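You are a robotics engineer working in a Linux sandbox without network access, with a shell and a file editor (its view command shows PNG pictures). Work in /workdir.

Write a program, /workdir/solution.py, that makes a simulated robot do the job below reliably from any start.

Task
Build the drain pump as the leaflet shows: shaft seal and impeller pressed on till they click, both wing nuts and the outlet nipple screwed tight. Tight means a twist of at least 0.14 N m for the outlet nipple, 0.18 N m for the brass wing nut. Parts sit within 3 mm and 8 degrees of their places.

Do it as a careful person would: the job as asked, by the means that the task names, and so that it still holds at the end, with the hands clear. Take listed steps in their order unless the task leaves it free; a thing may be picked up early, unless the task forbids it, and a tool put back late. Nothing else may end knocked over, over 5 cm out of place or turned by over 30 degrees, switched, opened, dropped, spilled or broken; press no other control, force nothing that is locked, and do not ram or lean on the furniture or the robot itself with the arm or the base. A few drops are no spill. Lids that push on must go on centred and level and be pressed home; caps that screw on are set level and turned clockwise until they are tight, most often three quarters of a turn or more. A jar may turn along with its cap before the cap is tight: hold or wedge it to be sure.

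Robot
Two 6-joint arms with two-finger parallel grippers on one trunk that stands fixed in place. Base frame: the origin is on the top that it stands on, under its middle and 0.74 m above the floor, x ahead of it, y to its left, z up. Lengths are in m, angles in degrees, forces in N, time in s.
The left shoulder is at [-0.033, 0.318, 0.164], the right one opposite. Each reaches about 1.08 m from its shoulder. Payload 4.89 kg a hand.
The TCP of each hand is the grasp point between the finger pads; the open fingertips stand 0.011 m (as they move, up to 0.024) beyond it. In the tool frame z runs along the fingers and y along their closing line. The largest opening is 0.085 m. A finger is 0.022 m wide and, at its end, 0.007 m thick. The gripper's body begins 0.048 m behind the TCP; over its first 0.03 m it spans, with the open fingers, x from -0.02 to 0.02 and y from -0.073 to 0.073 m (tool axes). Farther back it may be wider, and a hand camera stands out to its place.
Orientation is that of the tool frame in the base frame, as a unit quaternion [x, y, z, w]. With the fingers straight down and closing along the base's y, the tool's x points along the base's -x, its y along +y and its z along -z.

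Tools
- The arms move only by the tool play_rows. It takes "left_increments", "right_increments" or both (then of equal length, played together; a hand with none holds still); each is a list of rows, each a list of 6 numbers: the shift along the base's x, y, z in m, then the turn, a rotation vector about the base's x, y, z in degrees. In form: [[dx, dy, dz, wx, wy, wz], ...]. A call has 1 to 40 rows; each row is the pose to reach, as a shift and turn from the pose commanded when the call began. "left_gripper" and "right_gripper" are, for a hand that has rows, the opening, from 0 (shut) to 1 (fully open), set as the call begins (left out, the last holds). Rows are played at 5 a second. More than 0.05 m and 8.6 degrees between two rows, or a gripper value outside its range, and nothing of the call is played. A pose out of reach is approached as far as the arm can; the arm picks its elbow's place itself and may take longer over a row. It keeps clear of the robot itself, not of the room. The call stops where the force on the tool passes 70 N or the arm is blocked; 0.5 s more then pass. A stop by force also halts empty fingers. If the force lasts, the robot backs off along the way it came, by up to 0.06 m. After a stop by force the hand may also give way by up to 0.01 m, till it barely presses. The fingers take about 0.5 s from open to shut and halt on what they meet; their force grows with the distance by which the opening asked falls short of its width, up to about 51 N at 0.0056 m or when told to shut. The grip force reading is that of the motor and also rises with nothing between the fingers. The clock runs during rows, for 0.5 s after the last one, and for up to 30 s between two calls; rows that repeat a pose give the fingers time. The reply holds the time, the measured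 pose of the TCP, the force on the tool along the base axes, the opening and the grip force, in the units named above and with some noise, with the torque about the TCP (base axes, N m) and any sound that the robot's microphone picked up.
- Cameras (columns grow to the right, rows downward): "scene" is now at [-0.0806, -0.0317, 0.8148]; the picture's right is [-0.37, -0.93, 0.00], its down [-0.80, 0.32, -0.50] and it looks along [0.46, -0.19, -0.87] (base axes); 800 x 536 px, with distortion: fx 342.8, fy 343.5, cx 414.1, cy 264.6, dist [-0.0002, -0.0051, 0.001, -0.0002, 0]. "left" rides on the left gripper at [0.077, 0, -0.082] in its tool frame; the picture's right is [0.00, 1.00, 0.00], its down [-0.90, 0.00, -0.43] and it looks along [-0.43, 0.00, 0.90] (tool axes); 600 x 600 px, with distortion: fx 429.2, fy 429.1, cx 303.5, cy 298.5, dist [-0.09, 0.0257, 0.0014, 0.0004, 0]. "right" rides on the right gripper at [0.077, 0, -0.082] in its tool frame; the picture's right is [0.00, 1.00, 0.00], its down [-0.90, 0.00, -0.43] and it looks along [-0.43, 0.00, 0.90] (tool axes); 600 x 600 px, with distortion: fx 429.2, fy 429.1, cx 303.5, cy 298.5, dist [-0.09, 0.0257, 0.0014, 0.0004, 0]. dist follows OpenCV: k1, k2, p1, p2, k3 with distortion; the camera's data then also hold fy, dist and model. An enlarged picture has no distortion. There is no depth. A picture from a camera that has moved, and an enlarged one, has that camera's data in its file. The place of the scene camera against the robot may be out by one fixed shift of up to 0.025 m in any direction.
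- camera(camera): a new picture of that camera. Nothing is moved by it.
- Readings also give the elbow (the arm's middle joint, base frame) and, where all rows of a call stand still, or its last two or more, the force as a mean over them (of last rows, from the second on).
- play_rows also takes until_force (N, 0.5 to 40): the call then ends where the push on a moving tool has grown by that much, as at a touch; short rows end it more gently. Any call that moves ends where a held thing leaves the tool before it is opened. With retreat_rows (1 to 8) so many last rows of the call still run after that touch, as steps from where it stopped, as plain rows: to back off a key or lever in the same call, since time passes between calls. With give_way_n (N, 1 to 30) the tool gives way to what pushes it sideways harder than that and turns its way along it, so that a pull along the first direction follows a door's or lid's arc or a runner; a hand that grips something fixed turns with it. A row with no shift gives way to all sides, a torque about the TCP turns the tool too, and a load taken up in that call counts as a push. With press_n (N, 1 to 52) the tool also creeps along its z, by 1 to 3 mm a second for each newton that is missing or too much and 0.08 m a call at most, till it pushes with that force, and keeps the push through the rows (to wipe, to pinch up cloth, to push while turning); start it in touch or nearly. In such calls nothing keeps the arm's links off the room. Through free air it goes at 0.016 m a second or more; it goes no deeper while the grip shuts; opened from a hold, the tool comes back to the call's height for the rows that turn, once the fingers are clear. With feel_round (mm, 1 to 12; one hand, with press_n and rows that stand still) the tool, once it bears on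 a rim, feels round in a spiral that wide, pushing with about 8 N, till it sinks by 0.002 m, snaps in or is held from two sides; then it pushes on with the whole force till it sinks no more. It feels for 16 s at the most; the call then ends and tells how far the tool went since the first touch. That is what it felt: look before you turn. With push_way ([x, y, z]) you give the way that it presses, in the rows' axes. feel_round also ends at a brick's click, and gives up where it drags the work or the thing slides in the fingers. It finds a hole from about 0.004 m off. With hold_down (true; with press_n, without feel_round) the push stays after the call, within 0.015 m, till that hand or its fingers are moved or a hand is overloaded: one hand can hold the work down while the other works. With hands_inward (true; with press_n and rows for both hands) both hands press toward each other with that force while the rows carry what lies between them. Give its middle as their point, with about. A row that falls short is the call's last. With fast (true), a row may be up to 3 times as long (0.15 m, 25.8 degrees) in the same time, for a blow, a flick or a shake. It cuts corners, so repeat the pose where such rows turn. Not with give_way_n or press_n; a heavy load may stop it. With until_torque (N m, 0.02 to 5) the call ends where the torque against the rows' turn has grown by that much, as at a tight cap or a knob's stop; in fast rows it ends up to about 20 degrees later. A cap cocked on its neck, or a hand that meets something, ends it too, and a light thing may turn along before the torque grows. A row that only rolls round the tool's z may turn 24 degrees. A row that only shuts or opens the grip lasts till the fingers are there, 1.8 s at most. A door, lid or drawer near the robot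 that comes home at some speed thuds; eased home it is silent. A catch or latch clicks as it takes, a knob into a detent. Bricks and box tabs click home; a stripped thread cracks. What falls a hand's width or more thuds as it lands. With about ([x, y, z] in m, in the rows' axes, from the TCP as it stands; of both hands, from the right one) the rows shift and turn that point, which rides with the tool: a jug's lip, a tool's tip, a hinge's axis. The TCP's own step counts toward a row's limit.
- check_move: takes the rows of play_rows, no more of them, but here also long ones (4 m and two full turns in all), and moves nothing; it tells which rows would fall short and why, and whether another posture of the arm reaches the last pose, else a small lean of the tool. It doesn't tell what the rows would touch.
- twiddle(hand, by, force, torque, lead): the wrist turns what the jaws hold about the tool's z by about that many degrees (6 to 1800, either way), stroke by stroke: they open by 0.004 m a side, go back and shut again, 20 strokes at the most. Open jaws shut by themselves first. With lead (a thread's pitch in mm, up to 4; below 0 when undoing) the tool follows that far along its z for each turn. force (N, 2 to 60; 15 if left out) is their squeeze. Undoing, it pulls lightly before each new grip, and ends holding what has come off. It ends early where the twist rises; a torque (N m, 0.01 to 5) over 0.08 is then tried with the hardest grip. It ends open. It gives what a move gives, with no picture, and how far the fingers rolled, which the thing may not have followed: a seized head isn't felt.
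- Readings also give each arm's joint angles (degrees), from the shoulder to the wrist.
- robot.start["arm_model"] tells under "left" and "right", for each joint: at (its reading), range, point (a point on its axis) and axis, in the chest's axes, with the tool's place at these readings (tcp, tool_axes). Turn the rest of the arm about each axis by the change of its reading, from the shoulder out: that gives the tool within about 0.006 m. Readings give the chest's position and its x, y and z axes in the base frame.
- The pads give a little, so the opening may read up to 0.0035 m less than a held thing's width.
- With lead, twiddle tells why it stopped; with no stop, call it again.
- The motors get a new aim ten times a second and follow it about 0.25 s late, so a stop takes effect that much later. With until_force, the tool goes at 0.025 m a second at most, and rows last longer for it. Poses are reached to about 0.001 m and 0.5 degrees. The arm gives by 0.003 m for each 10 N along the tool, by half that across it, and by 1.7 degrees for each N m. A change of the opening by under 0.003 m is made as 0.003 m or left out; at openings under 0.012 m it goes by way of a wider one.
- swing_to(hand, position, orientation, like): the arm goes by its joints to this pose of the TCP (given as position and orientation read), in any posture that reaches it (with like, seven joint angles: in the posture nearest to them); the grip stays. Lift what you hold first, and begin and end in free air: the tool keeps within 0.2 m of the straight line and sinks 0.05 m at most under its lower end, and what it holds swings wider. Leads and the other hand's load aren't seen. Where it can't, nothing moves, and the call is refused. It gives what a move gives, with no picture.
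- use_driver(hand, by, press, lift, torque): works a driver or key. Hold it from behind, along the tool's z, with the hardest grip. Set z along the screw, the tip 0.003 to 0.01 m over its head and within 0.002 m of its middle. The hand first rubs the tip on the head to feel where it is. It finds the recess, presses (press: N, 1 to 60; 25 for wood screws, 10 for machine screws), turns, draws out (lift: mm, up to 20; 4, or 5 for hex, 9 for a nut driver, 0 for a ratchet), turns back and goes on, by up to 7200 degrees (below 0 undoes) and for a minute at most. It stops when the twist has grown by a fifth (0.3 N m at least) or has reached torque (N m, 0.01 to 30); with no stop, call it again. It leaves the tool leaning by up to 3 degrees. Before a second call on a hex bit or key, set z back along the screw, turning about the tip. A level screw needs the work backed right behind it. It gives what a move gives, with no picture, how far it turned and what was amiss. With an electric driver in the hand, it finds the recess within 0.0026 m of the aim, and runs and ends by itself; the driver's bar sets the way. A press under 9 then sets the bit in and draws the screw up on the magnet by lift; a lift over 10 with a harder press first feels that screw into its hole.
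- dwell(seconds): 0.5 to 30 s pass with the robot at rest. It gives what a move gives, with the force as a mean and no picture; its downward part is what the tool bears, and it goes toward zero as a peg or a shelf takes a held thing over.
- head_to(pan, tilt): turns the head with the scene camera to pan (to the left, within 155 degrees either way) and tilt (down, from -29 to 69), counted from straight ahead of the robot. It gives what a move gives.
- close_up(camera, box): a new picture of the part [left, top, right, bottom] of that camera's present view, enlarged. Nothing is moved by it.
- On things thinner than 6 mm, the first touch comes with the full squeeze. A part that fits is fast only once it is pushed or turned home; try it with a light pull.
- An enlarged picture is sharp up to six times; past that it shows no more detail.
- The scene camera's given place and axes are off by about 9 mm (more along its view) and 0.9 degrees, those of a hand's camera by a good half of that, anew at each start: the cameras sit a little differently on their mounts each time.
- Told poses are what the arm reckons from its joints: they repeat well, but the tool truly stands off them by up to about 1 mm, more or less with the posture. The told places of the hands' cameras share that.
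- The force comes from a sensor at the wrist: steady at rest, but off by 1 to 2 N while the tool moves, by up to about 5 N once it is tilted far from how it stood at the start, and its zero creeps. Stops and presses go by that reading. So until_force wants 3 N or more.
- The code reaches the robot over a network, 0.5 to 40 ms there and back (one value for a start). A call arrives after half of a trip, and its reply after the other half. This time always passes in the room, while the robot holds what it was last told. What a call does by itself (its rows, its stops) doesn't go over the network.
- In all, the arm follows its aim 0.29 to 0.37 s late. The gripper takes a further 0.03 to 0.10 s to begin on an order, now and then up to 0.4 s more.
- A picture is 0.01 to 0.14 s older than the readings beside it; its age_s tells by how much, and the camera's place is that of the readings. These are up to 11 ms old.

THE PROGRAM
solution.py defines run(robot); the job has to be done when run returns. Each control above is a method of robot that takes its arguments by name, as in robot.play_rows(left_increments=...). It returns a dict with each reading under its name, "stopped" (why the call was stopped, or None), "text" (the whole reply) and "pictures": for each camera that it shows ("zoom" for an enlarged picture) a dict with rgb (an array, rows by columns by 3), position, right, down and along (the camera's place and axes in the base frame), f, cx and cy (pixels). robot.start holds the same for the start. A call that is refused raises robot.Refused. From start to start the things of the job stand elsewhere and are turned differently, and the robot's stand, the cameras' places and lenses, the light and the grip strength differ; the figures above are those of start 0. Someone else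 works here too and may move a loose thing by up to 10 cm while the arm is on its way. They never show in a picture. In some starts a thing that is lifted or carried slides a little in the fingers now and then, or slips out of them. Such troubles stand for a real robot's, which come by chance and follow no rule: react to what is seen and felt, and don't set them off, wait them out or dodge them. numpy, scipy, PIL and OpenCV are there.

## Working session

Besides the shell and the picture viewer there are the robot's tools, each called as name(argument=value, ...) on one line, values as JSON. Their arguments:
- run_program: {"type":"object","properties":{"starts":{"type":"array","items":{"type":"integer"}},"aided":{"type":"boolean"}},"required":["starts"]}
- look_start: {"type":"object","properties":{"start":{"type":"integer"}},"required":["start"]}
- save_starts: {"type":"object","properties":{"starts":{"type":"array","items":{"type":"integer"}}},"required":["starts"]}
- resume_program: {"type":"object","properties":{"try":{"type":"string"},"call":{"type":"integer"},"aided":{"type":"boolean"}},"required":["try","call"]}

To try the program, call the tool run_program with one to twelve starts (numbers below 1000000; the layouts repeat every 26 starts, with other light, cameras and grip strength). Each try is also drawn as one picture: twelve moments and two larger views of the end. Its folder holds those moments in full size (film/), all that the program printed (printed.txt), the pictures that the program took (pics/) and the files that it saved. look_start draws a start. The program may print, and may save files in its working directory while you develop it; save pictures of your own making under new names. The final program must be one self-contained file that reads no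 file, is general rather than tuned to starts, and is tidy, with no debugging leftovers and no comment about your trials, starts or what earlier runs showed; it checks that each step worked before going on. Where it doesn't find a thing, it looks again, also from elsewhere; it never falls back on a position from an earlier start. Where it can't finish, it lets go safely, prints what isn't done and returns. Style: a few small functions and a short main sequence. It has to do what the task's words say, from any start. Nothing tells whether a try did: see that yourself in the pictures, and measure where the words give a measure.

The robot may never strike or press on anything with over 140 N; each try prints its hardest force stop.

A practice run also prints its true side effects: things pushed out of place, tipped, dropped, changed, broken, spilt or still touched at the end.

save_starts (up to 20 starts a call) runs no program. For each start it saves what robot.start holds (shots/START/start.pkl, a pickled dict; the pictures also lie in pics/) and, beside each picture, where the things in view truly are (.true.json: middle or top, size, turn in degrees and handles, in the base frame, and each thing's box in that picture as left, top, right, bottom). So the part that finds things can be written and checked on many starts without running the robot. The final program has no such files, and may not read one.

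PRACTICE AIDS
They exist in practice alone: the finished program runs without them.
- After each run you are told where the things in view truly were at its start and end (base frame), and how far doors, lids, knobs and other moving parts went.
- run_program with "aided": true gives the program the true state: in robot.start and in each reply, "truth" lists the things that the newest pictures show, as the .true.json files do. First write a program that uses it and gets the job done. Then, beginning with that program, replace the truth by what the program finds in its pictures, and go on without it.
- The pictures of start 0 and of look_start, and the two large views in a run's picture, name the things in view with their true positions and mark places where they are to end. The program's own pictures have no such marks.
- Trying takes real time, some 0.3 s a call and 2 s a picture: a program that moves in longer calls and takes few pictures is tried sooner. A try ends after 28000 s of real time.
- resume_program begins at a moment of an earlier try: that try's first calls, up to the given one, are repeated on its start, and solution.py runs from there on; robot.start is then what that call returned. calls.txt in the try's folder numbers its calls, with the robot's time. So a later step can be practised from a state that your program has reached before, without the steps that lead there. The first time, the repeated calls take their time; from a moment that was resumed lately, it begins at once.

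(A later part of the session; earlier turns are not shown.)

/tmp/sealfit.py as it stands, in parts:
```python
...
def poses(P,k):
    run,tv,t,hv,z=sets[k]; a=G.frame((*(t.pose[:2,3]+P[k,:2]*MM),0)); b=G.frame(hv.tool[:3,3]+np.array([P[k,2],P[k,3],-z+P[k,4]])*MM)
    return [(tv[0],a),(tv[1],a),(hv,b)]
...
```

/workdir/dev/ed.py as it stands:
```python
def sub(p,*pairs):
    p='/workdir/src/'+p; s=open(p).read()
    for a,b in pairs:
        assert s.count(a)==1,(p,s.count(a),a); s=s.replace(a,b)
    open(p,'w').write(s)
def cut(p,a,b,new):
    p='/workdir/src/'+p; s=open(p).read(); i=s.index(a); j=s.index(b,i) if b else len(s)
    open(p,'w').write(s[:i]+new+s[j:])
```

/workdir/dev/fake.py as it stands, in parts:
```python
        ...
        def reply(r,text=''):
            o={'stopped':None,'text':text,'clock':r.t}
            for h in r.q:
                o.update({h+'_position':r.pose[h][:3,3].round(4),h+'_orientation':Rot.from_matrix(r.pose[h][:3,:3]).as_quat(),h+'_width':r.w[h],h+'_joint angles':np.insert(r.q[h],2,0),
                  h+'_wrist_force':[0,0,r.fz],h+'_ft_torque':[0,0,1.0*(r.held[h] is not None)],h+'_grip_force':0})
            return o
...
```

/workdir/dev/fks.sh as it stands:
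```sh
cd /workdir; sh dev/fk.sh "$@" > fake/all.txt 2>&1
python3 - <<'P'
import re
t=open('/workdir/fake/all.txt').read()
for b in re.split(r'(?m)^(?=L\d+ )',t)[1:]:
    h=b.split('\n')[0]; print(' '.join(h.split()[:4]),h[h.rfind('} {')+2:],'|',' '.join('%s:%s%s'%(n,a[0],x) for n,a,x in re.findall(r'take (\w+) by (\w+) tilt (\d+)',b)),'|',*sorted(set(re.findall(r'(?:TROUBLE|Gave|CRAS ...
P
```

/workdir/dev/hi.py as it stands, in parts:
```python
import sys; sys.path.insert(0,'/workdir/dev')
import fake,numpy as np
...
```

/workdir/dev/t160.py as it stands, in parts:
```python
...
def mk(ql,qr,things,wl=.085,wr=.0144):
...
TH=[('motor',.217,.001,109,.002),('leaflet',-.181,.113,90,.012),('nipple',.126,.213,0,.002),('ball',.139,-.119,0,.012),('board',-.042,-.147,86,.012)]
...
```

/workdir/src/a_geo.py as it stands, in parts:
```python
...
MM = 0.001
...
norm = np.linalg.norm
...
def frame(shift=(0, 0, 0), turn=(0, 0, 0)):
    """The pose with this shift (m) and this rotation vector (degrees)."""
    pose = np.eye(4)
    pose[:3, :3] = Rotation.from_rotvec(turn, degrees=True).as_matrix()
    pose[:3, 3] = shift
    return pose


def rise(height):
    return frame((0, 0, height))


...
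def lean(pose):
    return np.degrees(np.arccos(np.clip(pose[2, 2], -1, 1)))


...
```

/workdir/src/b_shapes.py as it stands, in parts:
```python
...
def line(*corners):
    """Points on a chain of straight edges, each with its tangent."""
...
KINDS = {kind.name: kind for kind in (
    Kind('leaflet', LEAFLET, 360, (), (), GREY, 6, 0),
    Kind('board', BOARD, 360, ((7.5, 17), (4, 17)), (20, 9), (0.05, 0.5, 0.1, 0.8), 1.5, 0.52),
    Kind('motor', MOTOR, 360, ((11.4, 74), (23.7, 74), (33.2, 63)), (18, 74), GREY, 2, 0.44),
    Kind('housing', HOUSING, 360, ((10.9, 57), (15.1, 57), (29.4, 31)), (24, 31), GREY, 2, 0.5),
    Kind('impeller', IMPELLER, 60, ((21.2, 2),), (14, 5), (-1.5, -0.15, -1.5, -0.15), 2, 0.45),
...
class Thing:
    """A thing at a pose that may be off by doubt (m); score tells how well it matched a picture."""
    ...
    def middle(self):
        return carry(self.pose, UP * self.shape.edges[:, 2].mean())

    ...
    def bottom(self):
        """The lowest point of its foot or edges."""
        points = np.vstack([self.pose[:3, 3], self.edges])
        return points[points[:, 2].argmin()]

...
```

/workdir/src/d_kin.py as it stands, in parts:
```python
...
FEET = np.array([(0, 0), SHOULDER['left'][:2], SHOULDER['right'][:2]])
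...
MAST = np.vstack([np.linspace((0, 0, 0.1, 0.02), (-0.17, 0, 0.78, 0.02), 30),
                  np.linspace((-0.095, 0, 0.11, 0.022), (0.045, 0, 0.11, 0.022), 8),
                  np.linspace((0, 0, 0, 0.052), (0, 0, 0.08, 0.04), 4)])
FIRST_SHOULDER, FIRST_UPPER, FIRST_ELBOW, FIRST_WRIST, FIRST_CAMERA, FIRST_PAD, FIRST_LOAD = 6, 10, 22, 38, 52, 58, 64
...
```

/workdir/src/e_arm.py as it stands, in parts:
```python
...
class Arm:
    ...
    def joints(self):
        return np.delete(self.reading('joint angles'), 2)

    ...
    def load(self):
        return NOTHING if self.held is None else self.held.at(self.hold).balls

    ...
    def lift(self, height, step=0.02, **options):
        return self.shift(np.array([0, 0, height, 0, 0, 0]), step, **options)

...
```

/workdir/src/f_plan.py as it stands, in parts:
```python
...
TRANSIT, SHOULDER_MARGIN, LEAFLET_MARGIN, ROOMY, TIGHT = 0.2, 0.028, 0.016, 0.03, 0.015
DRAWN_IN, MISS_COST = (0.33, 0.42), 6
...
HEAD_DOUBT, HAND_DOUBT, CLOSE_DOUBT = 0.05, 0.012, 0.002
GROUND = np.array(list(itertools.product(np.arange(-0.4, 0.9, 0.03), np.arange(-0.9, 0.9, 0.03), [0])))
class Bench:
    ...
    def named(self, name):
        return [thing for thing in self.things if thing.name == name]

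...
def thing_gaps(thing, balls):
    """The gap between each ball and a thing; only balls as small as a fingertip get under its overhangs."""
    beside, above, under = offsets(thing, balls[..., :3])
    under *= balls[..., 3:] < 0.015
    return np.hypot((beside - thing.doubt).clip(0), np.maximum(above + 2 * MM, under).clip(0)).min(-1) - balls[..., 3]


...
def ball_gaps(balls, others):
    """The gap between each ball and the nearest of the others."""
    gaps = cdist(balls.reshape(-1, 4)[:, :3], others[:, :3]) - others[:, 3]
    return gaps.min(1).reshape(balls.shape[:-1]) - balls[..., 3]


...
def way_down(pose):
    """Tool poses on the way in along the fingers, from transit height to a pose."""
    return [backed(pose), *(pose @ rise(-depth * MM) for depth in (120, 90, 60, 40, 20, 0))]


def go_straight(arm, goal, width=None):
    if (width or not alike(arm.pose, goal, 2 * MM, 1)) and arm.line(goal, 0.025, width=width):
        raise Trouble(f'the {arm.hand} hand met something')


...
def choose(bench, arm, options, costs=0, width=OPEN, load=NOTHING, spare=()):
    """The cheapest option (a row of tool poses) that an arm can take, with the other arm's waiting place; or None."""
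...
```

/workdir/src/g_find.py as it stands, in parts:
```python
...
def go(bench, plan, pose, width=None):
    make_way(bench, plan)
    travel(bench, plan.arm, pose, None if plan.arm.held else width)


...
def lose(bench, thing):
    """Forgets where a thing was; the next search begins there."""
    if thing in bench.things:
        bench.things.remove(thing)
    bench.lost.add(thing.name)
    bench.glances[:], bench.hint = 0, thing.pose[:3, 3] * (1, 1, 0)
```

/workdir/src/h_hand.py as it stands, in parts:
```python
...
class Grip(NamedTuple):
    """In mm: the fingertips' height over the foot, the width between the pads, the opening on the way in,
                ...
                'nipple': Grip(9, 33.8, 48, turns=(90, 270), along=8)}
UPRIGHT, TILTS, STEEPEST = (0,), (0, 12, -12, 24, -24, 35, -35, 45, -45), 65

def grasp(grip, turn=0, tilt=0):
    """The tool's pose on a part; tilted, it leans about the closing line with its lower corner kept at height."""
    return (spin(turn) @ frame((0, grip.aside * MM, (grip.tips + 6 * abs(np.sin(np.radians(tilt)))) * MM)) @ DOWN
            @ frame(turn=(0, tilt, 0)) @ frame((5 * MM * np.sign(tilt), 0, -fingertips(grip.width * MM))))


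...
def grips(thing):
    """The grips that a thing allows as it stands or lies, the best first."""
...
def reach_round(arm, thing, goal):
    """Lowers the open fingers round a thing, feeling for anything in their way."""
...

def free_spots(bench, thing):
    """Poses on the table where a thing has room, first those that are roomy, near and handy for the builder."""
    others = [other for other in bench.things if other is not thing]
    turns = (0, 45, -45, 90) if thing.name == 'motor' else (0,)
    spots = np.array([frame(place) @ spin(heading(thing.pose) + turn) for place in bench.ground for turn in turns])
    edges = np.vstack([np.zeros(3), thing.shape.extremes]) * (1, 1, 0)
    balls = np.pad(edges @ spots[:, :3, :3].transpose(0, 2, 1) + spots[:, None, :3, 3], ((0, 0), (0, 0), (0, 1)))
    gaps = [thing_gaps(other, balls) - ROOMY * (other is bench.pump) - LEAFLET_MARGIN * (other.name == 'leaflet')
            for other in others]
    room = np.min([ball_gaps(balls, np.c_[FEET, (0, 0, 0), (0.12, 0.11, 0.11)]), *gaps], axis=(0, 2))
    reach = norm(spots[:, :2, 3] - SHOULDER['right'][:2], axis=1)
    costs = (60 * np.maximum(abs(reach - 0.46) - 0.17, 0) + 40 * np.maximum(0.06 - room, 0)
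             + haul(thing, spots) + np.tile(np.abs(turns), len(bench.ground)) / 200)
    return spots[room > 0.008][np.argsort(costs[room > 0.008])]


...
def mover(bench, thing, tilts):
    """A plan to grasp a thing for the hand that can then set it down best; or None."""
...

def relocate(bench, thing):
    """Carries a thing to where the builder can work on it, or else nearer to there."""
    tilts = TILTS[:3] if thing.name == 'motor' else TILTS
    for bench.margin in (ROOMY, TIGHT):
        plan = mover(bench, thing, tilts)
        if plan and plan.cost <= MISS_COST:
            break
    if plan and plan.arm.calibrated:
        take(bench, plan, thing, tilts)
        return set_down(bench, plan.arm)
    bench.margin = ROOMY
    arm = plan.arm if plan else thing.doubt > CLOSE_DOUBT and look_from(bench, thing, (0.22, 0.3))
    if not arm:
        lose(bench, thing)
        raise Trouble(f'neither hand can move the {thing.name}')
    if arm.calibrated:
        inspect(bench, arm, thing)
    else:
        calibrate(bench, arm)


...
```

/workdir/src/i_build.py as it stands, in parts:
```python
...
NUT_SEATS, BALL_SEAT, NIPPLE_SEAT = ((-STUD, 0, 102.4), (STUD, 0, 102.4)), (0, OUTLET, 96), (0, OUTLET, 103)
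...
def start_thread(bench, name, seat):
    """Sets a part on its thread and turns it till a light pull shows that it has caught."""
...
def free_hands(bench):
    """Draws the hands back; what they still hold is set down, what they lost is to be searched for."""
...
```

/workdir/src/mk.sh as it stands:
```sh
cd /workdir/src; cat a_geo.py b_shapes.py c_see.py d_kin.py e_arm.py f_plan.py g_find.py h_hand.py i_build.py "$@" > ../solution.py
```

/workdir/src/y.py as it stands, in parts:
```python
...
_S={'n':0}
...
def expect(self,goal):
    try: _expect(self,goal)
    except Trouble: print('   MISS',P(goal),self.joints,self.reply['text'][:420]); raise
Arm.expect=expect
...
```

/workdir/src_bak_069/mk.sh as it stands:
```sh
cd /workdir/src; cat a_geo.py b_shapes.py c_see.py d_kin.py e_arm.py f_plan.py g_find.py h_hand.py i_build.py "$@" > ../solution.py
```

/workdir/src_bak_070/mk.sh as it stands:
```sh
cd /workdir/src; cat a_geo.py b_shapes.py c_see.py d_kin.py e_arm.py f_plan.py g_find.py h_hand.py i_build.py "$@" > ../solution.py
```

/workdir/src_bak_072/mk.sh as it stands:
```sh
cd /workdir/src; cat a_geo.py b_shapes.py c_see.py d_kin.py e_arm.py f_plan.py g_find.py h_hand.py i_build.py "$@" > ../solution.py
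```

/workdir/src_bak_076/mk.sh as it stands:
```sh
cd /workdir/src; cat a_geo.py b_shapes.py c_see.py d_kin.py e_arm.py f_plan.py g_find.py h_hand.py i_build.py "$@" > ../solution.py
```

```bash
cd /workdir && cat > /tmp/e1.py <<'E'
import sys; sys.path.insert(0,'/workdir/dev')
from ed import sub
sub('h_hand.py',
('''def free_spots(bench, thing):
    """Poses on the table where a thing has room, first those that are roomy, near and handy for the builder."""
    others = [other for other in bench.things if other is not thing]
''','''def room_at(bench, thing, points):
    """How far points lie from the robot's feet and from all but one thing."""
    balls = np.insert(points, 3, 0, -1)
    gaps = [thing_gaps(other, balls) - ROOMY * (other is bench.pump) - LEAFLET_MARGIN * (other.name == 'leaflet')
            for other in bench.things if other is not thing]
    return np.min([ball_gaps(balls, np.c_[FEET, (0, 0, 0), (0.12, 0.11, 0.11)]), *gaps], 0)


def free_spots(bench, thing):
    """Poses on the table where a thing has room, first those that are roomy, near and handy for the builder."""
'''),
('''    balls = np.pad(edges @ spots[:, :3, :3].transpose(0, 2, 1) + spots[:, None, :3, 3], ((0, 0), (0, 0), (0, 1)))
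    gaps = [thing_gaps(other, balls) - ROOMY * (other is bench.pump) - LEAFLET_MARGIN * (other.name == 'leaflet')
            for other in others]
    room = np.min([ball_gaps(balls, np.c_[FEET, (0, 0, 0), (0.12, 0.11, 0.11)]), *gaps], axis=(0, 2))
''','''    room = room_at(bench, thing, edges @ spots[:, :3, :3].transpose(0, 2, 1) + spots[:, None, :3, 3]).min(1)
'''),
('''def relocate(bench, thing):
''','''def strokes(bench, part):
    """Rows of tool poses that push a part from a tight place to a roomier one, each with its cost."""
    for bearing in range(0, 360, 20):
        along = frame(np.r_[part.middle[:2], part.bottom[2]], (0, 0, bearing))
        path = np.linspace(part.middle, part.middle + STROKE * along[:3, 0], 8)
        room, astray = room_at(bench, part, path), norm(bench.ground - path[-1], axis=1).min()
        if room[0] > 0.06 or room.min() < room[0] - 2 * MM or room[-1] < room[0] + 0.01:
            continue
        for turn, tilt in itertools.product(RAKE.turns, TILTS):
            touch = -part.shape.radius - 0.011
            start, *rest = (along @ frame((x, 0, 0)) @ grasp(RAKE, turn, tilt) for x in
                            np.linspace(touch - 3 * MM - part.shape.height * abs(tilt) / 60, touch + STROKE, 3))
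            yield [*way_down(start), *rest], abs(tilt) / 20 + 60 * (astray - room[-1])


def rake_out(bench, part):
    """Pushes a part that cannot be grasped toward open ground, with the fingertips; tells whether a hand could."""
    ways = list(zip(*strokes(bench, part)))
    plans = [choose(bench, arm, *ways, RAKE.width * MM, spare=[part]) for arm in (bench.builder, bench.helper) if ways]
    plan = min(filter(None, plans), key=lambda plan: plan.cost, default=None)
    if plan:
        go(bench, plan, plan.poses[-3] @ rise(-0.05), RAKE.width * MM)
        reach_round(plan.arm, part, plan.poses[-3])
        plan.arm.line(plan.poses[-1], 0.005, until_force=8)
        plan.arm.line(plan.poses[-3])
        go_straight(plan.arm, plan.poses[0])
        lose(bench, part)
    return plan is not None


def relocate(bench, thing):
'''),
('''    if plan and plan.arm.calibrated:
''','''    stuck = (not plan or plan.cost > 2 * MISS_COST) and thing.doubt <= CLOSE_DOUBT
    if stuck and thing.name != 'motor' and grips(thing) and rake_out(bench, thing):
        return
    if plan and plan.arm.calibrated:
'''),
('''UPRIGHT, TILTS, STEEPEST =''','''RAKE, STROKE = Grip(1.5, 6, 6, turns=(0, 90, 180, 270)), 0.05
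UPRIGHT, TILTS, STEEPEST ='''),
)
E
python /tmp/e1.py && sh src/mk.sh && cat > dev/t160d.py <<'E'
exec(open('dev/t160.py').read().split("b=mk(np")[0])
b=mk(np.array([-74.6,-24.5,98,73.8,90,0]),np.array([80,20,90,130,112,-115.8]),TH,.046,.046)
feet=np.array([(.008,.147),(.03,.284),(.194,.14),(.28,.05),(.28,-.05),(.139,-.119),(.078,-.182),(-.08,-.25),(-.086,.32)])
sides = ConvexHull(np.vstack([FEET, feet])).equations; b.ground = GROUND[(GROUND[:, :2] @ sides[:, :2].T + sides[:, 2] < -0.02).all(1)]
for x,y in ((.0446,.272),(.05,.3),(.06,.32),(.0,.075),(.07,0),(.13,0),(.21,.09),(-.06,.15)):
  nut=Thing(KINDS['nut'],frame((x,y,.0077),(0,0,111))@frame(turn=(90,0,0)),.002); b.things.append(nut)
  for b.margin in (ROOMY,TIGHT):
    t=time.time(); ways=list(zip(*strokes(b,nut))); m=mover(b,nut,TILTS)
    print((x,y),b.margin,'mover',m and (m.arm.hand,round(m.cost,1)),len(ways and ways[0]),end=' ')
    for a in (b.builder,b.helper):
        p=ways and choose(b,a,*ways,.006,spare=[nut]); print(a.hand,p and (round(p.cost,1),p.poses[-3][:3,3].round(3).tolist(),p.poses[-1][:3,3].round(3).tolist(),round(180-lean(p.poses[-1]))),end=' ')
    print(round(time.time()-t,1))
  b.things.remove(nut)
E
python dev/t160d.py
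```

```text
(0.0446, 0.272) 0.03 mover ('right', np.float64(7.0)) 216 right (np.float64(2.3), [0.091, 0.294, 0.028], [0.043, 0.253, 0.028], 35) left (np.float64(1.3), [0.095, 0.293, 0.027], [0.045, 0.25, 0.027], 45) 0.5
(0.0446, 0.272) 0.015 mover ('right', np.float64(6.1)) 216 right (np.float64(2.2), [0.091, 0.294, 0.028], [0.043, 0.253, 0.028], 35) left (np.float64(0.8), [0.095, 0.293, 0.027], [0.045, 0.25, 0.027], 45) 0.5
(0.05, 0.3) 0.03 mover None 360 right (np.float64(5.8), [0.096, 0.299, 0.028], [0.036, 0.299, 0.028], 24) left None 0.6
(0.05, 0.3) 0.015 mover ('right', np.float64(8.6)) 360 right (np.float64(6.3), [0.096, 0.322, 0.028], [0.048, 0.281, 0.028], 35) left (np.float64(2.3), [0.096, 0.322, 0.028], [0.048, 0.281, 0.028], 35) 0.9
(0.06, 0.32) 0.03 mover None 324 right None left None 0.6
(0.06, 0.32) 0.015 mover None 324 right (np.float64(9.5), [0.033, 0.319, 0.028], [0.093, 0.319, 0.028], 24) left (np.float64(5.1), [0.114, 0.326, 0.027], [0.052, 0.303, 0.027], 45) 0.6
(0.0, 0.075) 0.03 mover None 324 right None left None 0.5
(0.0, 0.075) 0.015 mover None 324 right None left None 0.5
(0.07, 0) 0.03 mover None 324 right None left None 0.5
(0.07, 0) 0.015 mover None 324 right None left None 0.5
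(0.13, 0) 0.03 mover None 108 right None left None 0.3
(0.13, 0) 0.015 mover None 108 right None left None 0.3
(0.21, 0.09) 0.03 mover ('right', np.float64(6.2)) 324 right (np.float64(7.4), [0.189, 0.082, 0.028], [0.242, 0.102, 0.028], 12) left (np.float64(3.8), [0.253, 0.094, 0.028], [0.196, 0.094, 0.028], 12) 1.2
(0.21, 0.09) 0.015 mover ('right', np.float64(6.2)) 324 right (np.float64(6.3), [0.253, 0.094, 0.028], [0.196, 0.094, 0.028], 12) left (np.float64(3.8), [0.253, 0.094, 0.028], [0.196, 0.094, 0.028], 12) 1.0
(-0.06, 0.15) 0.03 mover None 144 right None left None 0.3
(-0.06, 0.15) 0.015 mover None 144 right None left None 0.3
```

```bash
cd /workdir && sed -i "s/^RESUME=.*/RESUME=('076_start160',11)/; s/^LAST=.*/LAST=11/" src/y.py && sh src/mk.sh x_dbg.py y.py && sed -n 299,303p runs/076_start160/calls.txt | cut -c1-150
```

```text
299 477.7 s play_rows
300 479.2 s play_rows
301 480.0 s play_rows
302 484.7 s play_rows
303 485.7 s play_rows
```

resume_program(try="076_start160", call=301)

```text
start 160: the program ran to its end; ended at 683 s after 99 calls; force stops 0; side effects: none; picture: runs/077_start160/film.png
truly, at the start (base frame, m): drain pump motor middle [0.216, 0.003, 0.056], turned 109.0 degrees; sealing ring middle [-0.047, -0.217, 0.022], turned 86.0 degrees; pump housing middle [0.008, 0.147, 0.029], turned -113.0 degrees; check ball middle [0.139, -0.119, 0.008], turned -85.0 degrees; shaft seal middle [0.132, 0.116, 0.006], turned 4.0 degrees; impeller middle [0.078, -0.182, 0.007], turned 168.0 degrees; brass wing nut middle [0.03, 0.284, 0.009], turned -79.0 degrees; brass wing nut middle [0.194, 0.14, 0.009], turned 52.0 degrees; outlet nipple middle [0.126, 0.213, 0.02], turned 129.0 degrees
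truly, at the end (base frame, m): drain pump motor middle [0.217, 0.003, 0.056], turned 109.0 degrees; sealing ring middle [0.217, 0.002, 0.069], turned -161.0 degrees; pump housing middle [0.237, 0.01, 0.1], turned 109.0 degrees; check ball middle [0.139, -0.119, 0.008], turned -85.0 degrees; impeller middle [0.217, 0.003, 0.091], turned -131.0 degrees; brass wing nut middle [0.2, 0.052, 0.117], turned -91.0 degrees; brass wing nut middle [0.233, -0.047, 0.113], turned 139.0 degrees; outlet nipple middle [0.126, 0.213, 0.02], turned 129.0 degrees; leaflet middle [-0.181, 0.113, 0.133], turned 90.0 degrees
END t=683 pics=21 cpu=28 ['11:the right arm was held up on its way', '11:the left hand did not get where it should', '11:the nut slipped from the fingers']
```

```bash
cd /workdir && grep -v "^left_\|^right_" runs/077_start160/log.txt | cut -c1-230
```

```text
STEP 11 start the second wing nut call 301 t=0 cpu=1
   HELD UP right #305 goal (45.2 248.1 110.6 | -75.1 lean 24.0) at (65.0 202.9 200.3 | -80.5 lean 23.1) [ 72.5  10.7 108.7 139.6  78.5 -25.2] 12 clock: 491.3 left_position: [0.3266, 0.614, 0.4203] left_orientation: [-0.499, 0.867,
TROUBLE the right arm was held up on its way ['start_thread', 'fetch', 'make_handy', 'relocate', 'take', 'look_over', 'go', 'travel', 'follow']
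Setback: the right arm was held up on its way.
  r:free_hand #310 t=496 (98.7 176.4 201.2 | -99.5 lean 20.4) w=28.1 g=0 F=[ 0.3  0.8 -0.8] T=[-0.12  0.04 -0.03]  
  l:free_hand #311 t=498 (326.6 614.0 420.3 | -120.2 lean 0.2) w=46.4 g=0 F=[ 0.5  0.5 -0.5] T=[-0.06  0.07 -0.01]  
   track nut True (30.8 283.6 0.0 | -78.8 lean 0.0) share 0.76 o001_nut
   MISS (37.8 269.4 52.4 | -63.8 lean 24.0) [ 51.1 -31.9 153.6  98.5  95.1 168.5] clock: 515.2
left hand out of reach, approached as far as the arm can: row 6 (row 6: the arm would meet the robot's bod
TROUBLE the left hand did not get where it should ['start_thread', 'fetch', 'make_handy', 'relocate', 'take', 'go', 'travel', 'expect', 'expect']
Setback: the left hand did not get where it should.
  r:free_hand #319 t=516 (-73.9 -118.7 419.8 | -89.8 lean 0.2) w=28.1 g=0 F=[ 0.5  0.1 -0.5] T=[ 0.01  0.05 -0.03]  
  l:free_hand #320 t=520 (66.3 210.8 200.6 | -63.6 lean 23.8) w=28.5 g=0 F=[-0.1  1.2 -1.6] T=[-0.1   0.    0.01]  
   track nut True (29.4 283.5 0.0 | -79.1 lean 0.0) share 0.81 o002_nut
   track nut True (29.4 283.4 0.0 | -79.3 lean 0.0) share 0.77 o003_nut
  r:reach_rou #328 t=542 (30.6 283.0 30.8 | -94.2 lean 12.2) w=28.1 g=0 F=[0. 0. 0.] T=[-0.02 -0.02 -0.04]  
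  r:reach_rou #329 t=544 (29.3 283.3 27.8 | -94.2 lean 12.2) w=28.1 g=0 F=[0.5 0.  0.2] T=[-0.05  0.06 -0.03]  
  SLIP      #331 t=547 (29.6 277.5 52.1 | -94.2 lean 12.2) w=0.0 g=33 F=[ 0.5  0.3 -0.5] T=[-0.06  0.06 -0.05] stopped in row 4 (right hand): the held thing left the tool; the commanded pose is now the measured  
TROUBLE the nut slipped from the fingers ['start_thread', 'fetch', 'make_handy', 'relocate', 'take', 'line', 'shift', 'play', 'play']
Setback: the nut slipped from the fingers.
  r:free_hand #332 t=550 (27.6 245.5 200.2 | -94.2 lean 12.2) w=0.0 g=33 F=[ 0.   0.1 -0.6] T=[-0.02 -0.01 -0.07]  
  r:release #334 t=552 (28.3 244.6 205.2 | -94.2 lean 12.2) w=28.1 g=0 F=[ 0.5  0.2 -0.5] T=[-0.04  0.03 -0.03]  
  l:free_hand #335 t=554 (194.7 720.9 419.8 | -90.0 lean 0.2) w=28.5 g=0 F=[ 0.6  0.1 -1.1] T=[-0.01  0.09  0.  ]  
   HELD UP right #336 goal (-74.0 -118.4 420.0 | -90.0 lean 0.0) at (40.7 238.1 205.0 | -98.0 lean 12.2) [ 79.6  18.1  94.  124.3  89.2  -2.3] 21 clock: 555.4 left_position: [0.1946, 0.7209, 0.4198] left_orientation: [-0.707, 0.70
   seen nipple (126.1 212.9 0.0 | 0.0 lean 0.0) doubt 0.012 score 0.77
   seen nut (30.5 278.5 0.0 | 88.4 lean 0.0) doubt 0.012 score 0.57
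   track nut True (28.7 278.1 0.0 | 105.1 lean 0.0) share 0.81 o004_nut
   track nut True (28.8 278.2 0.0 | 105.3 lean 0.0) share 0.73 o005_nut
  r:reach_rou #351 t=604 (31.1 271.9 31.5 | 104.9 lean 24.2) w=28.1 g=0 F=[ 0.6  0.7 -0.6] T=[-0.1   0.07  0.01]  
  r:reach_rou #352 t=605 (30.1 273.4 28.4 | 104.9 lean 24.2) w=28.1 g=0 F=[ 0.3  0.2 -0.7] T=[-0.02  0.03 -0.02]  
  r:take    #354 t=608 (33.1 263.5 51.7 | 104.9 lean 24.2) w=14.8 g=41 F=[ 0.6  0.9 -1.4] T=[-0.11  0.08  0.  ]  
   holds nut True (32.2 268.5 24.4 | 105.7 lean 0.0) share 0.83 o006_held hold (-5.0 0.5 27.3 | -0.8 lean 24.2)
   holds nut True (169.3 150.6 27.3 | 87.9 lean 0.0) share 0.71 o007_held hold (-5.0 1.3 26.8 | -12.7 lean 24.0)
  r:set_down #359 t=615 (168.8 145.2 39.4 | 75.2 lean 24.0) w=14.4 g=41 F=[ 0.7 -0.1 -0.1] T=[-0.04  0.08  0.  ]  
  r:lower   #360 t=617 (169.0 145.5 28.6 | 75.2 lean 24.0) w=14.4 g=41 F=[ 0.6 -0.5  0.1] T=[-0.01  0.05 -0.01] stopped in row 7 (right hand): the force on the tool changed by as much as was asked; the commanded  
  r:release #362 t=620 (162.8 125.7 73.9 | 74.7 lean 24.0) w=28.5 g=0 F=[ 0.5 -0.1 -0.8] T=[-0.01  0.03 -0.03]  
   track nut True (170.5 150.8 0.0 | 89.4 lean 0.0) share 0.81 o008_nut
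   track nut True (170.5 150.7 0.0 | 89.4 lean 0.0) share 0.77 o009_nut
  r:reach_rou #370 t=637 (170.5 151.1 28.8 | 89.7 lean 0.5) w=28.5 g=0 F=[ 0.4 -0.1  0.5] T=[ 0.01  0.03 -0.01]  
  r:reach_rou #371 t=638 (170.3 151.1 25.6 | 89.7 lean 0.5) w=28.5 g=0 F=[0.4 0.2 0.4] T=[-0.01  0.04 -0.02]  
  r:take    #373 t=641 (170.4 150.5 50.8 | 89.7 lean 0.5) w=14.8 g=41 F=[ 0.6  0.  -0.9] T=[ 0.    0.07 -0.02]  
   holds nut True (170.3 150.0 26.3 | 89.1 lean 0.0) share 0.92 o010_held hold (0.5 -0.1 24.5 | 0.6 lean 0.5)
   holds nut True (199.1 53.2 143.3 | 38.7 lean 0.0) share 0.89 o011_held hold (0.7 0.1 24.9 | 0.4 lean 0.2)
   track motor True (216.5 2.5 0.0 | 109.0 lean 0.0) share 0.90 o012_pump
   holds nut True (199.8 52.5 119.9 | 38.8 lean 0.0) share 0.81 o013_held hold (0.4 0.1 24.3 | 0.4 lean 0.3)
   track motor True (216.4 2.5 0.0 | 109.0 lean 0.0) share 0.92 o014_pump
  r:lower   #386 t=658 (199.5 52.3 134.2 | 39.2 lean 0.2) w=14.8 g=41 F=[ 0.6 -0.3  0.4] T=[ 0.02  0.04 -0.02] stopped in row 4 (right hand): the force on the tool changed by as much as was asked; the commanded  
  r:start_thr #387 t=666 (198.8 52.5 133.5 | 89.1 lean 0.6) w=14.8 g=41 F=[-0.5 -3.1  7.7] T=[ 0.    0.1  -0.01]  
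  r:start_thr #388 t=667 (198.8 52.5 133.5 | 89.1 lean 0.7) w=14.8 g=41 F=[ 0.5 -0.6  0.1] T=[ 0.05  0.04 -0.01]  
  r:start_thr #390 t=670 (198.8 52.5 133.6 | 89.1 lean 0.6) w=14.8 g=41 F=[ 1.1  0.  -5.7] T=[0.06 0.04 0.  ]  
  r:start_thr #392 t=672 (198.8 52.5 133.6 | 89.1 lean 0.6) w=14.8 g=41 F=[ 0.6 -0.5 -3.4] T=[ 0.04  0.06 -0.01]  
  r:release #394 t=675 (199.6 52.0 184.4 | 89.1 lean 0.6) w=27.7 g=0 F=[ 0.5 -0.1 -0.4] T=[ 0.01  0.04 -0.03]  
The pump is built.
  r:free_hand #395 t=677 (199.2 51.2 199.6 | 89.1 lean 0.7) w=27.7 g=0 F=[ 0.6  0.  -0.4] T=[-0.01  0.06 -0.03]  
  l:free_hand #396 t=678 (316.6 212.3 420.1 | 164.9 lean 0.1) w=85.1 g=0 F=[ 1.3  0.6 -0.6] T=[-0.08  0.19 -0.01]  
  r:free_hand #397 t=679 (199.2 51.2 199.5 | 89.1 lean 0.6) w=27.7 g=0 F=[ 0.6 -0.1 -0.5] T=[ 0.    0.07 -0.03]  
  l:free_hand #398 t=680 (316.6 212.3 420.1 | 164.9 lean 0.1) w=85.1 g=0 F=[ 1.3  0.6 -0.7] T=[-0.09  0.2  -0.01]  
  r:withdraw #399 t=682 (199.2 51.7 300.5 | 89.1 lean 0.6) w=27.7 g=0 F=[ 0.6 -0.2 -0.7] T=[ 0.04  0.07 -0.03]  
  l:withdraw #400 t=683 (316.6 212.3 420.1 | 164.9 lean 0.1) w=85.1 g=0 F=[ 1.3  0.5 -0.8] T=[-0.07  0.2  -0.01]  
```

```bash
cd /workdir && cat > dev/t160e.py <<'E'
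import re,sys,glob,pickle
exec(open('dev/t160.py').read().split("b=mk(np")[0])
def show(tag,hand,ql,qr,wl,wr):
    b=mk(ql,qr,TH,wl,wr); a=b.builder if hand=='right' else b.helper
    B=a.balls; O=b.other(a).balls; g=ball_gaps(B,MAST); o=ball_gaps(B,O); own=ball_gaps(B[FIRST_WRIST:],B[:FIRST_ELBOW])
    print(tag,hand,a.joints.round(),'mast %.3f %d/%d'%(g.min(),g.argmin(),ball_gaps(MAST,B).argmin()),'other %.3f %d/%d'%(o.min(),o.argmin(),ball_gaps(O,B).argmin()),'own %.3f %d/%d'%(own.min(),own.argmin()+FIRST_WRIST,ball_gaps(B[:FIRST_ELBOW],B[FIRST_WRIST:]).argmin()))
for f in sorted(glob.glob('runs/*/held*.pkl')):
    hand,p0,rows,r=pickle.load(open(f,'rb'))
    show(f[5:-4],hand,np.delete(r['left_joint angles'],2),np.delete(r['right_joint angles'],2),r['left_width'],r['right_width'])
    print('      ',[l[:230] for l in r['text'].split('\n') if 'row' in l])
show('m','left',np.array([51.1,-31.9,153.6,98.5,95.1,168.5]),np.array([90,-24,98,73,90,0]),.028,.028)
E
python dev/t160e.py
```

```text
058_start108/held081 right [ 62.  -5. 128. 111.  91.  47.] mast 0.037 55/37 other 0.296 47/55 own 0.181 42/15
       ['stopped in row 17 (right hand): the held thing left the tool; the commanded pose is now the measured one']
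077_start160/held305 right [ 72.  11. 109. 140.  78. -25.] mast 0.054 42/11 other 0.036 47/25 own 0.247 42/17
       ['right hand out of reach, approached as far as the arm can: row 8 (row 8: the arm would meet the other arm; short by 0.006 m and 3.0 degrees)']
077_start160/held336 right [ 80.  18.  94. 124.  89.  -2.] mast 0.041 42/12 other 0.015 47/22 own 0.267 42/20
       ['right hand out of reach, approached as far as the arm can: row 1 (row 1: the arm would meet the other arm; short by 0.012 m and 3.0 degrees)']
m left [ 51. -32. 154.  98.  95. 168.] mast 0.129 53/37 other 0.283 47/60 own 0.043 51/8
```

```bash
cd /workdir && cat > src/z.py <<'E'

def _pre(bench,*d):
    if not _S.get('pre'):
        _S['pre']=1
        for a in (bench.builder,bench.helper): a.reply=bench.robot.start
        bench.robot.n=331
        bench.builder.lift(-0.01); print(bench.builder.reply['text'][:600])
        free_hands(bench)
        for t in bench.named('nut'): lose(bench,t)
    start_thread(bench,*d)
STEPS=STEPS[:11]+(('x',_pre,'nut',NUT_SEATS[1]),)
E
sed -i "s/self.reply\['text'\]\[:420\]/[l[:200] for l in self.reply['text'].split('\\\\n') if 'row' in l or 'joint' in l]/" src/y.py && grep -n MISS src/y.py && sh src/mk.sh x_dbg.py y.py z.py
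```

```text
64:    except Trouble: print('   MISS',P(goal),self.joints,[l[:200] for l in self.reply['text'].split('\n') if 'row' in l or 'joint' in l]); raise
```

resume_program(try="076_start160", call=331)

```text
start 160: the program ran to its end; ended at 703 s after 78 calls; force stops 0; side effects: none; picture: runs/078_start160/film.png
truly, at the start (base frame, m): drain pump motor middle [0.216, 0.003, 0.056], turned 109.0 degrees; sealing ring middle [-0.047, -0.217, 0.022], turned 86.0 degrees; pump housing middle [0.008, 0.147, 0.029], turned -113.0 degrees; check ball middle [0.139, -0.119, 0.008], turned -85.0 degrees; shaft seal middle [0.132, 0.116, 0.006], turned 4.0 degrees; impeller middle [0.078, -0.182, 0.007], turned 168.0 degrees; brass wing nut middle [0.03, 0.284, 0.009], turned -79.0 degrees; brass wing nut middle [0.194, 0.14, 0.009], turned 52.0 degrees; outlet nipple middle [0.126, 0.213, 0.02], turned 129.0 degrees
truly, at the end (base frame, m): drain pump motor middle [0.217, 0.003, 0.056], turned 109.0 degrees; sealing ring middle [0.217, 0.003, 0.069], turned -162.0 degrees; pump housing middle [0.237, 0.01, 0.1], turned 109.0 degrees; check ball middle [0.139, -0.119, 0.008], turned -85.0 degrees; impeller middle [0.217, 0.003, 0.091], turned -132.0 degrees; brass wing nut middle [0.2, 0.052, 0.117], turned 89.0 degrees; brass wing nut middle [0.233, -0.046, 0.113], turned 139.0 degrees; outlet nipple middle [0.126, 0.213, 0.02], turned 129.0 degrees; leaflet middle [-0.181, 0.113, 0.133], turned 90.0 degrees
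END t=703 pics=24 cpu=47
```

```bash
cd /workdir && grep -v "^left_\|^right_" runs/078_start160/log.txt | cut -c1-230 | head -50
```

```text
STEP 11 x call 301 t=0 cpu=0
  r:_pre    #332 t=542 (43.6 271.7 48.2 | 21.9 lean 24.0) w=46.4 g=0 F=[-0.1 -1.4  0.8] T=[0.12 0.03 0.04]  
clock: 541.8
  r:free_hand #333 t=546 (-19.1 247.3 200.2 | 21.9 lean 24.0) w=46.4 g=0 F=[ 0.3 -1.   0.4] T=[0.1  0.05 0.02]  
  l:free_hand #334 t=546 (267.7 676.5 420.2 | -105.0 lean 0.4) w=46.4 g=0 F=[ 0.8  0.5 -0.7] T=[-0.06  0.11 -0.01]  
   lumps nut call 336: []
   lumps nut call 338: []
   lumps nut call 341: []
   lumps nut call 343: []
   seen nipple (125.7 212.4 0.0 | 0.0 lean 0.0) doubt 0.012 score 0.83
   seen nut (60.8 213.9 0.0 | 90.1 lean 0.0) doubt 0.012 score 0.66
   track nut True (61.4 214.6 0.0 | 92.1 lean 0.0) share 0.75 o001_nut
   track nut True (61.9 214.4 0.0 | 90.3 lean 0.0) share 0.64 o002_nut
  l:reach_rou #354 t=600 (73.4 214.5 33.4 | 0.4 lean 34.8) w=42.6 g=0 F=[ 0.9  0.3 -0.1] T=[-0.07  0.12  0.04]  
  l:reach_rou #355 t=602 (72.0 213.9 30.5 | 0.4 lean 34.8) w=42.6 g=0 F=[ 0.9 -0.1  0. ] T=[-0.02  0.11 -0.02]  
  l:take    #357 t=604 (86.1 215.0 51.5 | 0.4 lean 34.8) w=31.9 g=41 F=[ 0.3  0.1 -0.5] T=[-0.05  0.08  0.  ]  
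   holds nut True (76.5 215.0 21.6 | 97.1 lean 0.0) share 0.67 o003_held hold (-1.2 -9.6 29.9 | -96.7 lean 34.8)
   holds nut True (78.2 150.3 26.1 | 89.4 lean 0.0) share 0.72 o004_held hold (-0.2 -11.2 30.5 | -89.2 lean 34.9)
  l:set_down #362 t=611 (89.6 150.2 41.9 | 0.1 lean 34.9) w=31.9 g=41 F=[0.6 0.1 0. ] T=[-0.05  0.07  0.01]  
  l:lower   #363 t=613 (89.4 150.3 30.8 | 0.1 lean 34.9) w=31.9 g=41 F=[0.7 0.1 0.5] T=[-0.07  0.06  0.03] stopped in row 7 (left hand): the force on the tool changed by as much as was asked; the commanded p 
  l:release #365 t=616 (118.7 150.4 72.1 | 0.1 lean 34.9) w=42.6 g=0 F=[ 1.3  0.2 -0.8] T=[-0.06  0.24  0.02]  
   track nut True (77.7 149.8 0.0 | 89.9 lean 0.0) share 0.82 o005_nut
   track nut True (77.7 149.8 0.0 | 89.8 lean 0.0) share 0.78 o006_nut
  r:reach_rou #374 t=632 (77.1 149.0 28.9 | -90.3 lean 0.4) w=28.5 g=0 F=[ 0.6 -0.1  0.3] T=[ 0.    0.05 -0.02]  
  r:reach_rou #375 t=633 (77.4 149.7 26.1 | -90.3 lean 0.4) w=28.5 g=0 F=[ 0.6  0.1 -0.1] T=[-0.01  0.03  0.  ]  
  r:take    #377 t=636 (77.5 149.2 51.8 | -90.3 lean 0.4) w=14.8 g=41 F=[ 0.7 -0.6 -0.8] T=[ 0.07  0.05 -0.02]  
   holds nut True (77.5 149.4 26.8 | 89.7 lean 0.0) share 0.87 o007_held hold (-0.2 -0.0 25.0 | 179.9 lean 0.4)
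   holds nut True (199.0 53.4 143.6 | -141.1 lean 0.0) share 0.95 o008_held hold (-0.3 0.1 25.5 | 179.7 lean 0.6)
   track motor True (216.6 2.4 0.0 | 109.0 lean 0.0) share 0.90 o009_pump
   holds nut True (199.8 52.1 119.1 | -141.1 lean 0.0) share 0.88 o010_held hold (0.2 -0.1 25.1 | 179.8 lean 0.6)
   track motor True (216.6 2.4 0.0 | 109.0 lean 0.0) share 0.90 o011_pump
  r:lower   #395 t=678 (199.7 52.2 134.9 | 38.6 lean 0.5) w=14.8 g=41 F=[0.7 0.2 0.6] T=[-0.03  0.05  0.  ] stopped in row 5 (right hand): the force on the tool changed by as much as was asked; the commanded  
  r:start_thr #396 t=686 (199.3 52.4 134.0 | 88.9 lean 0.6) w=14.8 g=41 F=[-3.6 -0.6  7.6] T=[-0.03  0.04  0.01]  
  r:start_thr #397 t=688 (199.3 52.4 134.0 | 88.7 lean 0.6) w=14.8 g=41 F=[-2.6  1.   0.1] T=[ 0.06 -0.04 -0.03]  
  r:start_thr #399 t=690 (199.5 52.1 134.4 | 88.5 lean 0.6) w=14.8 g=40 F=[ 0.3  0.4 -5.8] T=[ 0.1  -0.04 -0.03]  
  r:start_thr #401 t=692 (199.4 52.6 134.0 | 88.7 lean 0.5) w=14.8 g=41 F=[-0.8  1.6 -1.8] T=[-0.02 -0.11 -0.03]  
  r:release #403 t=696 (200.3 52.4 184.5 | 88.7 lean 0.5) w=27.7 g=0 F=[ 0.3 -0.1 -0.4] T=[ 0.02  0.02 -0.02]  
The pump is built.
  r:free_hand #404 t=697 (200.0 52.2 200.0 | 88.7 lean 0.5) w=27.7 g=0 F=[ 0.1 -0.6 -0.3] T=[ 0.06 -0.01 -0.02]  
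  l:free_hand #405 t=698 (326.5 614.7 420.0 | -119.9 lean 0.1) w=42.6 g=0 F=[ 0.4  0.2 -0.6] T=[-0.03  0.05  0.  ]  
  r:free_hand #406 t=699 (200.0 52.2 199.9 | 88.7 lean 0.6) w=27.7 g=0 F=[ 0.2 -0.6 -0.3] T=[ 0.06 -0.01 -0.01]  
  l:free_hand #407 t=700 (326.5 614.7 420.0 | -119.9 lean 0.1) w=42.6 g=0 F=[ 0.5  0.  -0.4] T=[0.   0.07 0.  ]  
  r:withdraw #408 t=702 (199.8 52.2 300.4 | 88.7 lean 0.5) w=27.7 g=0 F=[ 0.5 -0.4 -0.6] T=[ 0.06  0.06 -0.02]  
  l:withdraw #409 t=703 (326.5 614.7 420.0 | -119.9 lean 0.1) w=42.6 g=0 F=[ 0.4  0.1 -0.7] T=[-0.01  0.04  0.  ]  
```

```bash
cd /workdir && sh src/mk.sh && (time sh dev/fks.sh > /tmp/fks_before.txt 2>&1); cat /tmp/fks_before.txt | cut -c1-250
```

```text
L0 t=572 h=[0.03/0.11/0.18] cpu=14 {} | seal:r12 impeller:r35 | 
L1 t=558 h=[0.04/0.05/0.09] cpu=14 {} | impeller:r24 nipple:r12 | 
L2 t=634 h=[0.02/0.03/0.13] cpu=27 {} | seal:r24 impeller:r24 nut:r12 ball:r35 nipple:r35 | 
L3 t=625 h=[0.02/0.04/0.09] cpu=21 {} | motor:r0 seal:r12 impeller:r12 nut:r45 | MOTOR rows 26 high 0 max 0.03 
L4 t=671 h=[0.02/0.06/0.16] cpu=20 {} | impeller:r12 ring:r12 housing:r12 nut:r24 nipple:l12 | 
L5 t=625 h=[0.04/0.05/0.16] cpu=24 {} | motor:r0 seal:r12 impeller:r24 ring:r12 nut:r12 | MOTOR rows 35 high 0 max 0.04 
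L6 t=522 h=[0.03/0.09/0.17] cpu=12 {} | impeller:r12 | 
L7 t=506 h=[0.04/0.07/0.12] cpu=10 {} |  | 
L8 t=693 h=[0.04/0.17/0.39] cpu=32 {} | motor:l0 seal:r35 | MOTOR rows 36 high 13 max 0.08 
L9 t=526 h=[0.03/0.08/0.14] cpu=12 {} | ball:r12 | 
L10 t=689 h=[0.02/0.07/0.13] cpu=23 {} | ring:r24 housing:l24 nut:r35 nut:r45 ball:r12 nipple:r12 | 
L11 t=744 h=[0.03/0.05/0.13] cpu=40 {} | motor:l0 motor:r0 seal:r35 impeller:r12 ring:l0 nut:r35 ball:r35 nipple:r12 | MOTOR rows 53 high 0 max 0.04 
L12 t=591 h=[0.04/0.05/0.11] cpu=19 {} | motor:l0 ball:r24 | MOTOR rows 28 high 0 max 0.04 
L13 t=647 h=[0.04/0.05/0.14] cpu=23 {} | nut:l0 ball:l12 nipple:r35 | 
L14 t=569 h=[0.03/0.04/0.1] cpu=14 {} | impeller:r12 ball:r24 | 
L15 t=589 h=[0.04/0.08/0.22] cpu=16 {} | seal:r35 nut:r12 nipple:r24 | 
L16 t=598 h=[0.03/0.06/0.17] cpu=17 {} | seal:r12 impeller:l12 nut:r12 | 
L17 t=595 h=[0.04/0.04/0.12] cpu=21 {} | motor:l0 impeller:r24 nut:r12 | MOTOR rows 26 high 0 max 0.04 
L18 t=546 h=[0.03/0.09/0.16] cpu=22 {} | motor:r12 impeller:r12 | MOTOR rows 24 high 0 max 0.03 
L19 t=637 h=[0.03/0.05/0.13] cpu=26 {} | motor:l0 impeller:r24 nut:r12 ball:r24 | MOTOR rows 39 high 0 max 0.03 
L20 t=561 h=[0.03/0.06/0.17] cpu=13 {} | impeller:r12 nut:r24 | 
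L21 t=620 h=[0.03/0.09/0.16] cpu=23 {} | motor:l0 seal:r12 impeller:r24 | MOTOR rows 26 high 0 max 0.03 
L22 t=573 h=[0.04/0.07/0.15] cpu=13 {} | seal:r12 impeller:r24 | 
L23 t=554 h=[0.03/0.04/0.1] cpu=14 {} | seal:r12 impeller:r35 | 
L24 t=538 h=[0.03/0.05/0.11] cpu=13 {} | seal:r24 nut:r12 | 
L25 t=649 h=[0.04/0.08/0.17] cpu=24 {'left-arm': (0.013, 'stand_motor', 49)} | motor:l12 seal:r12 impeller:r35 ball:r12 | MOTOR rows 31 high 6 max 0.10 
real	4m35.125s
user	8m22.175s
sys	0m18.130s
```

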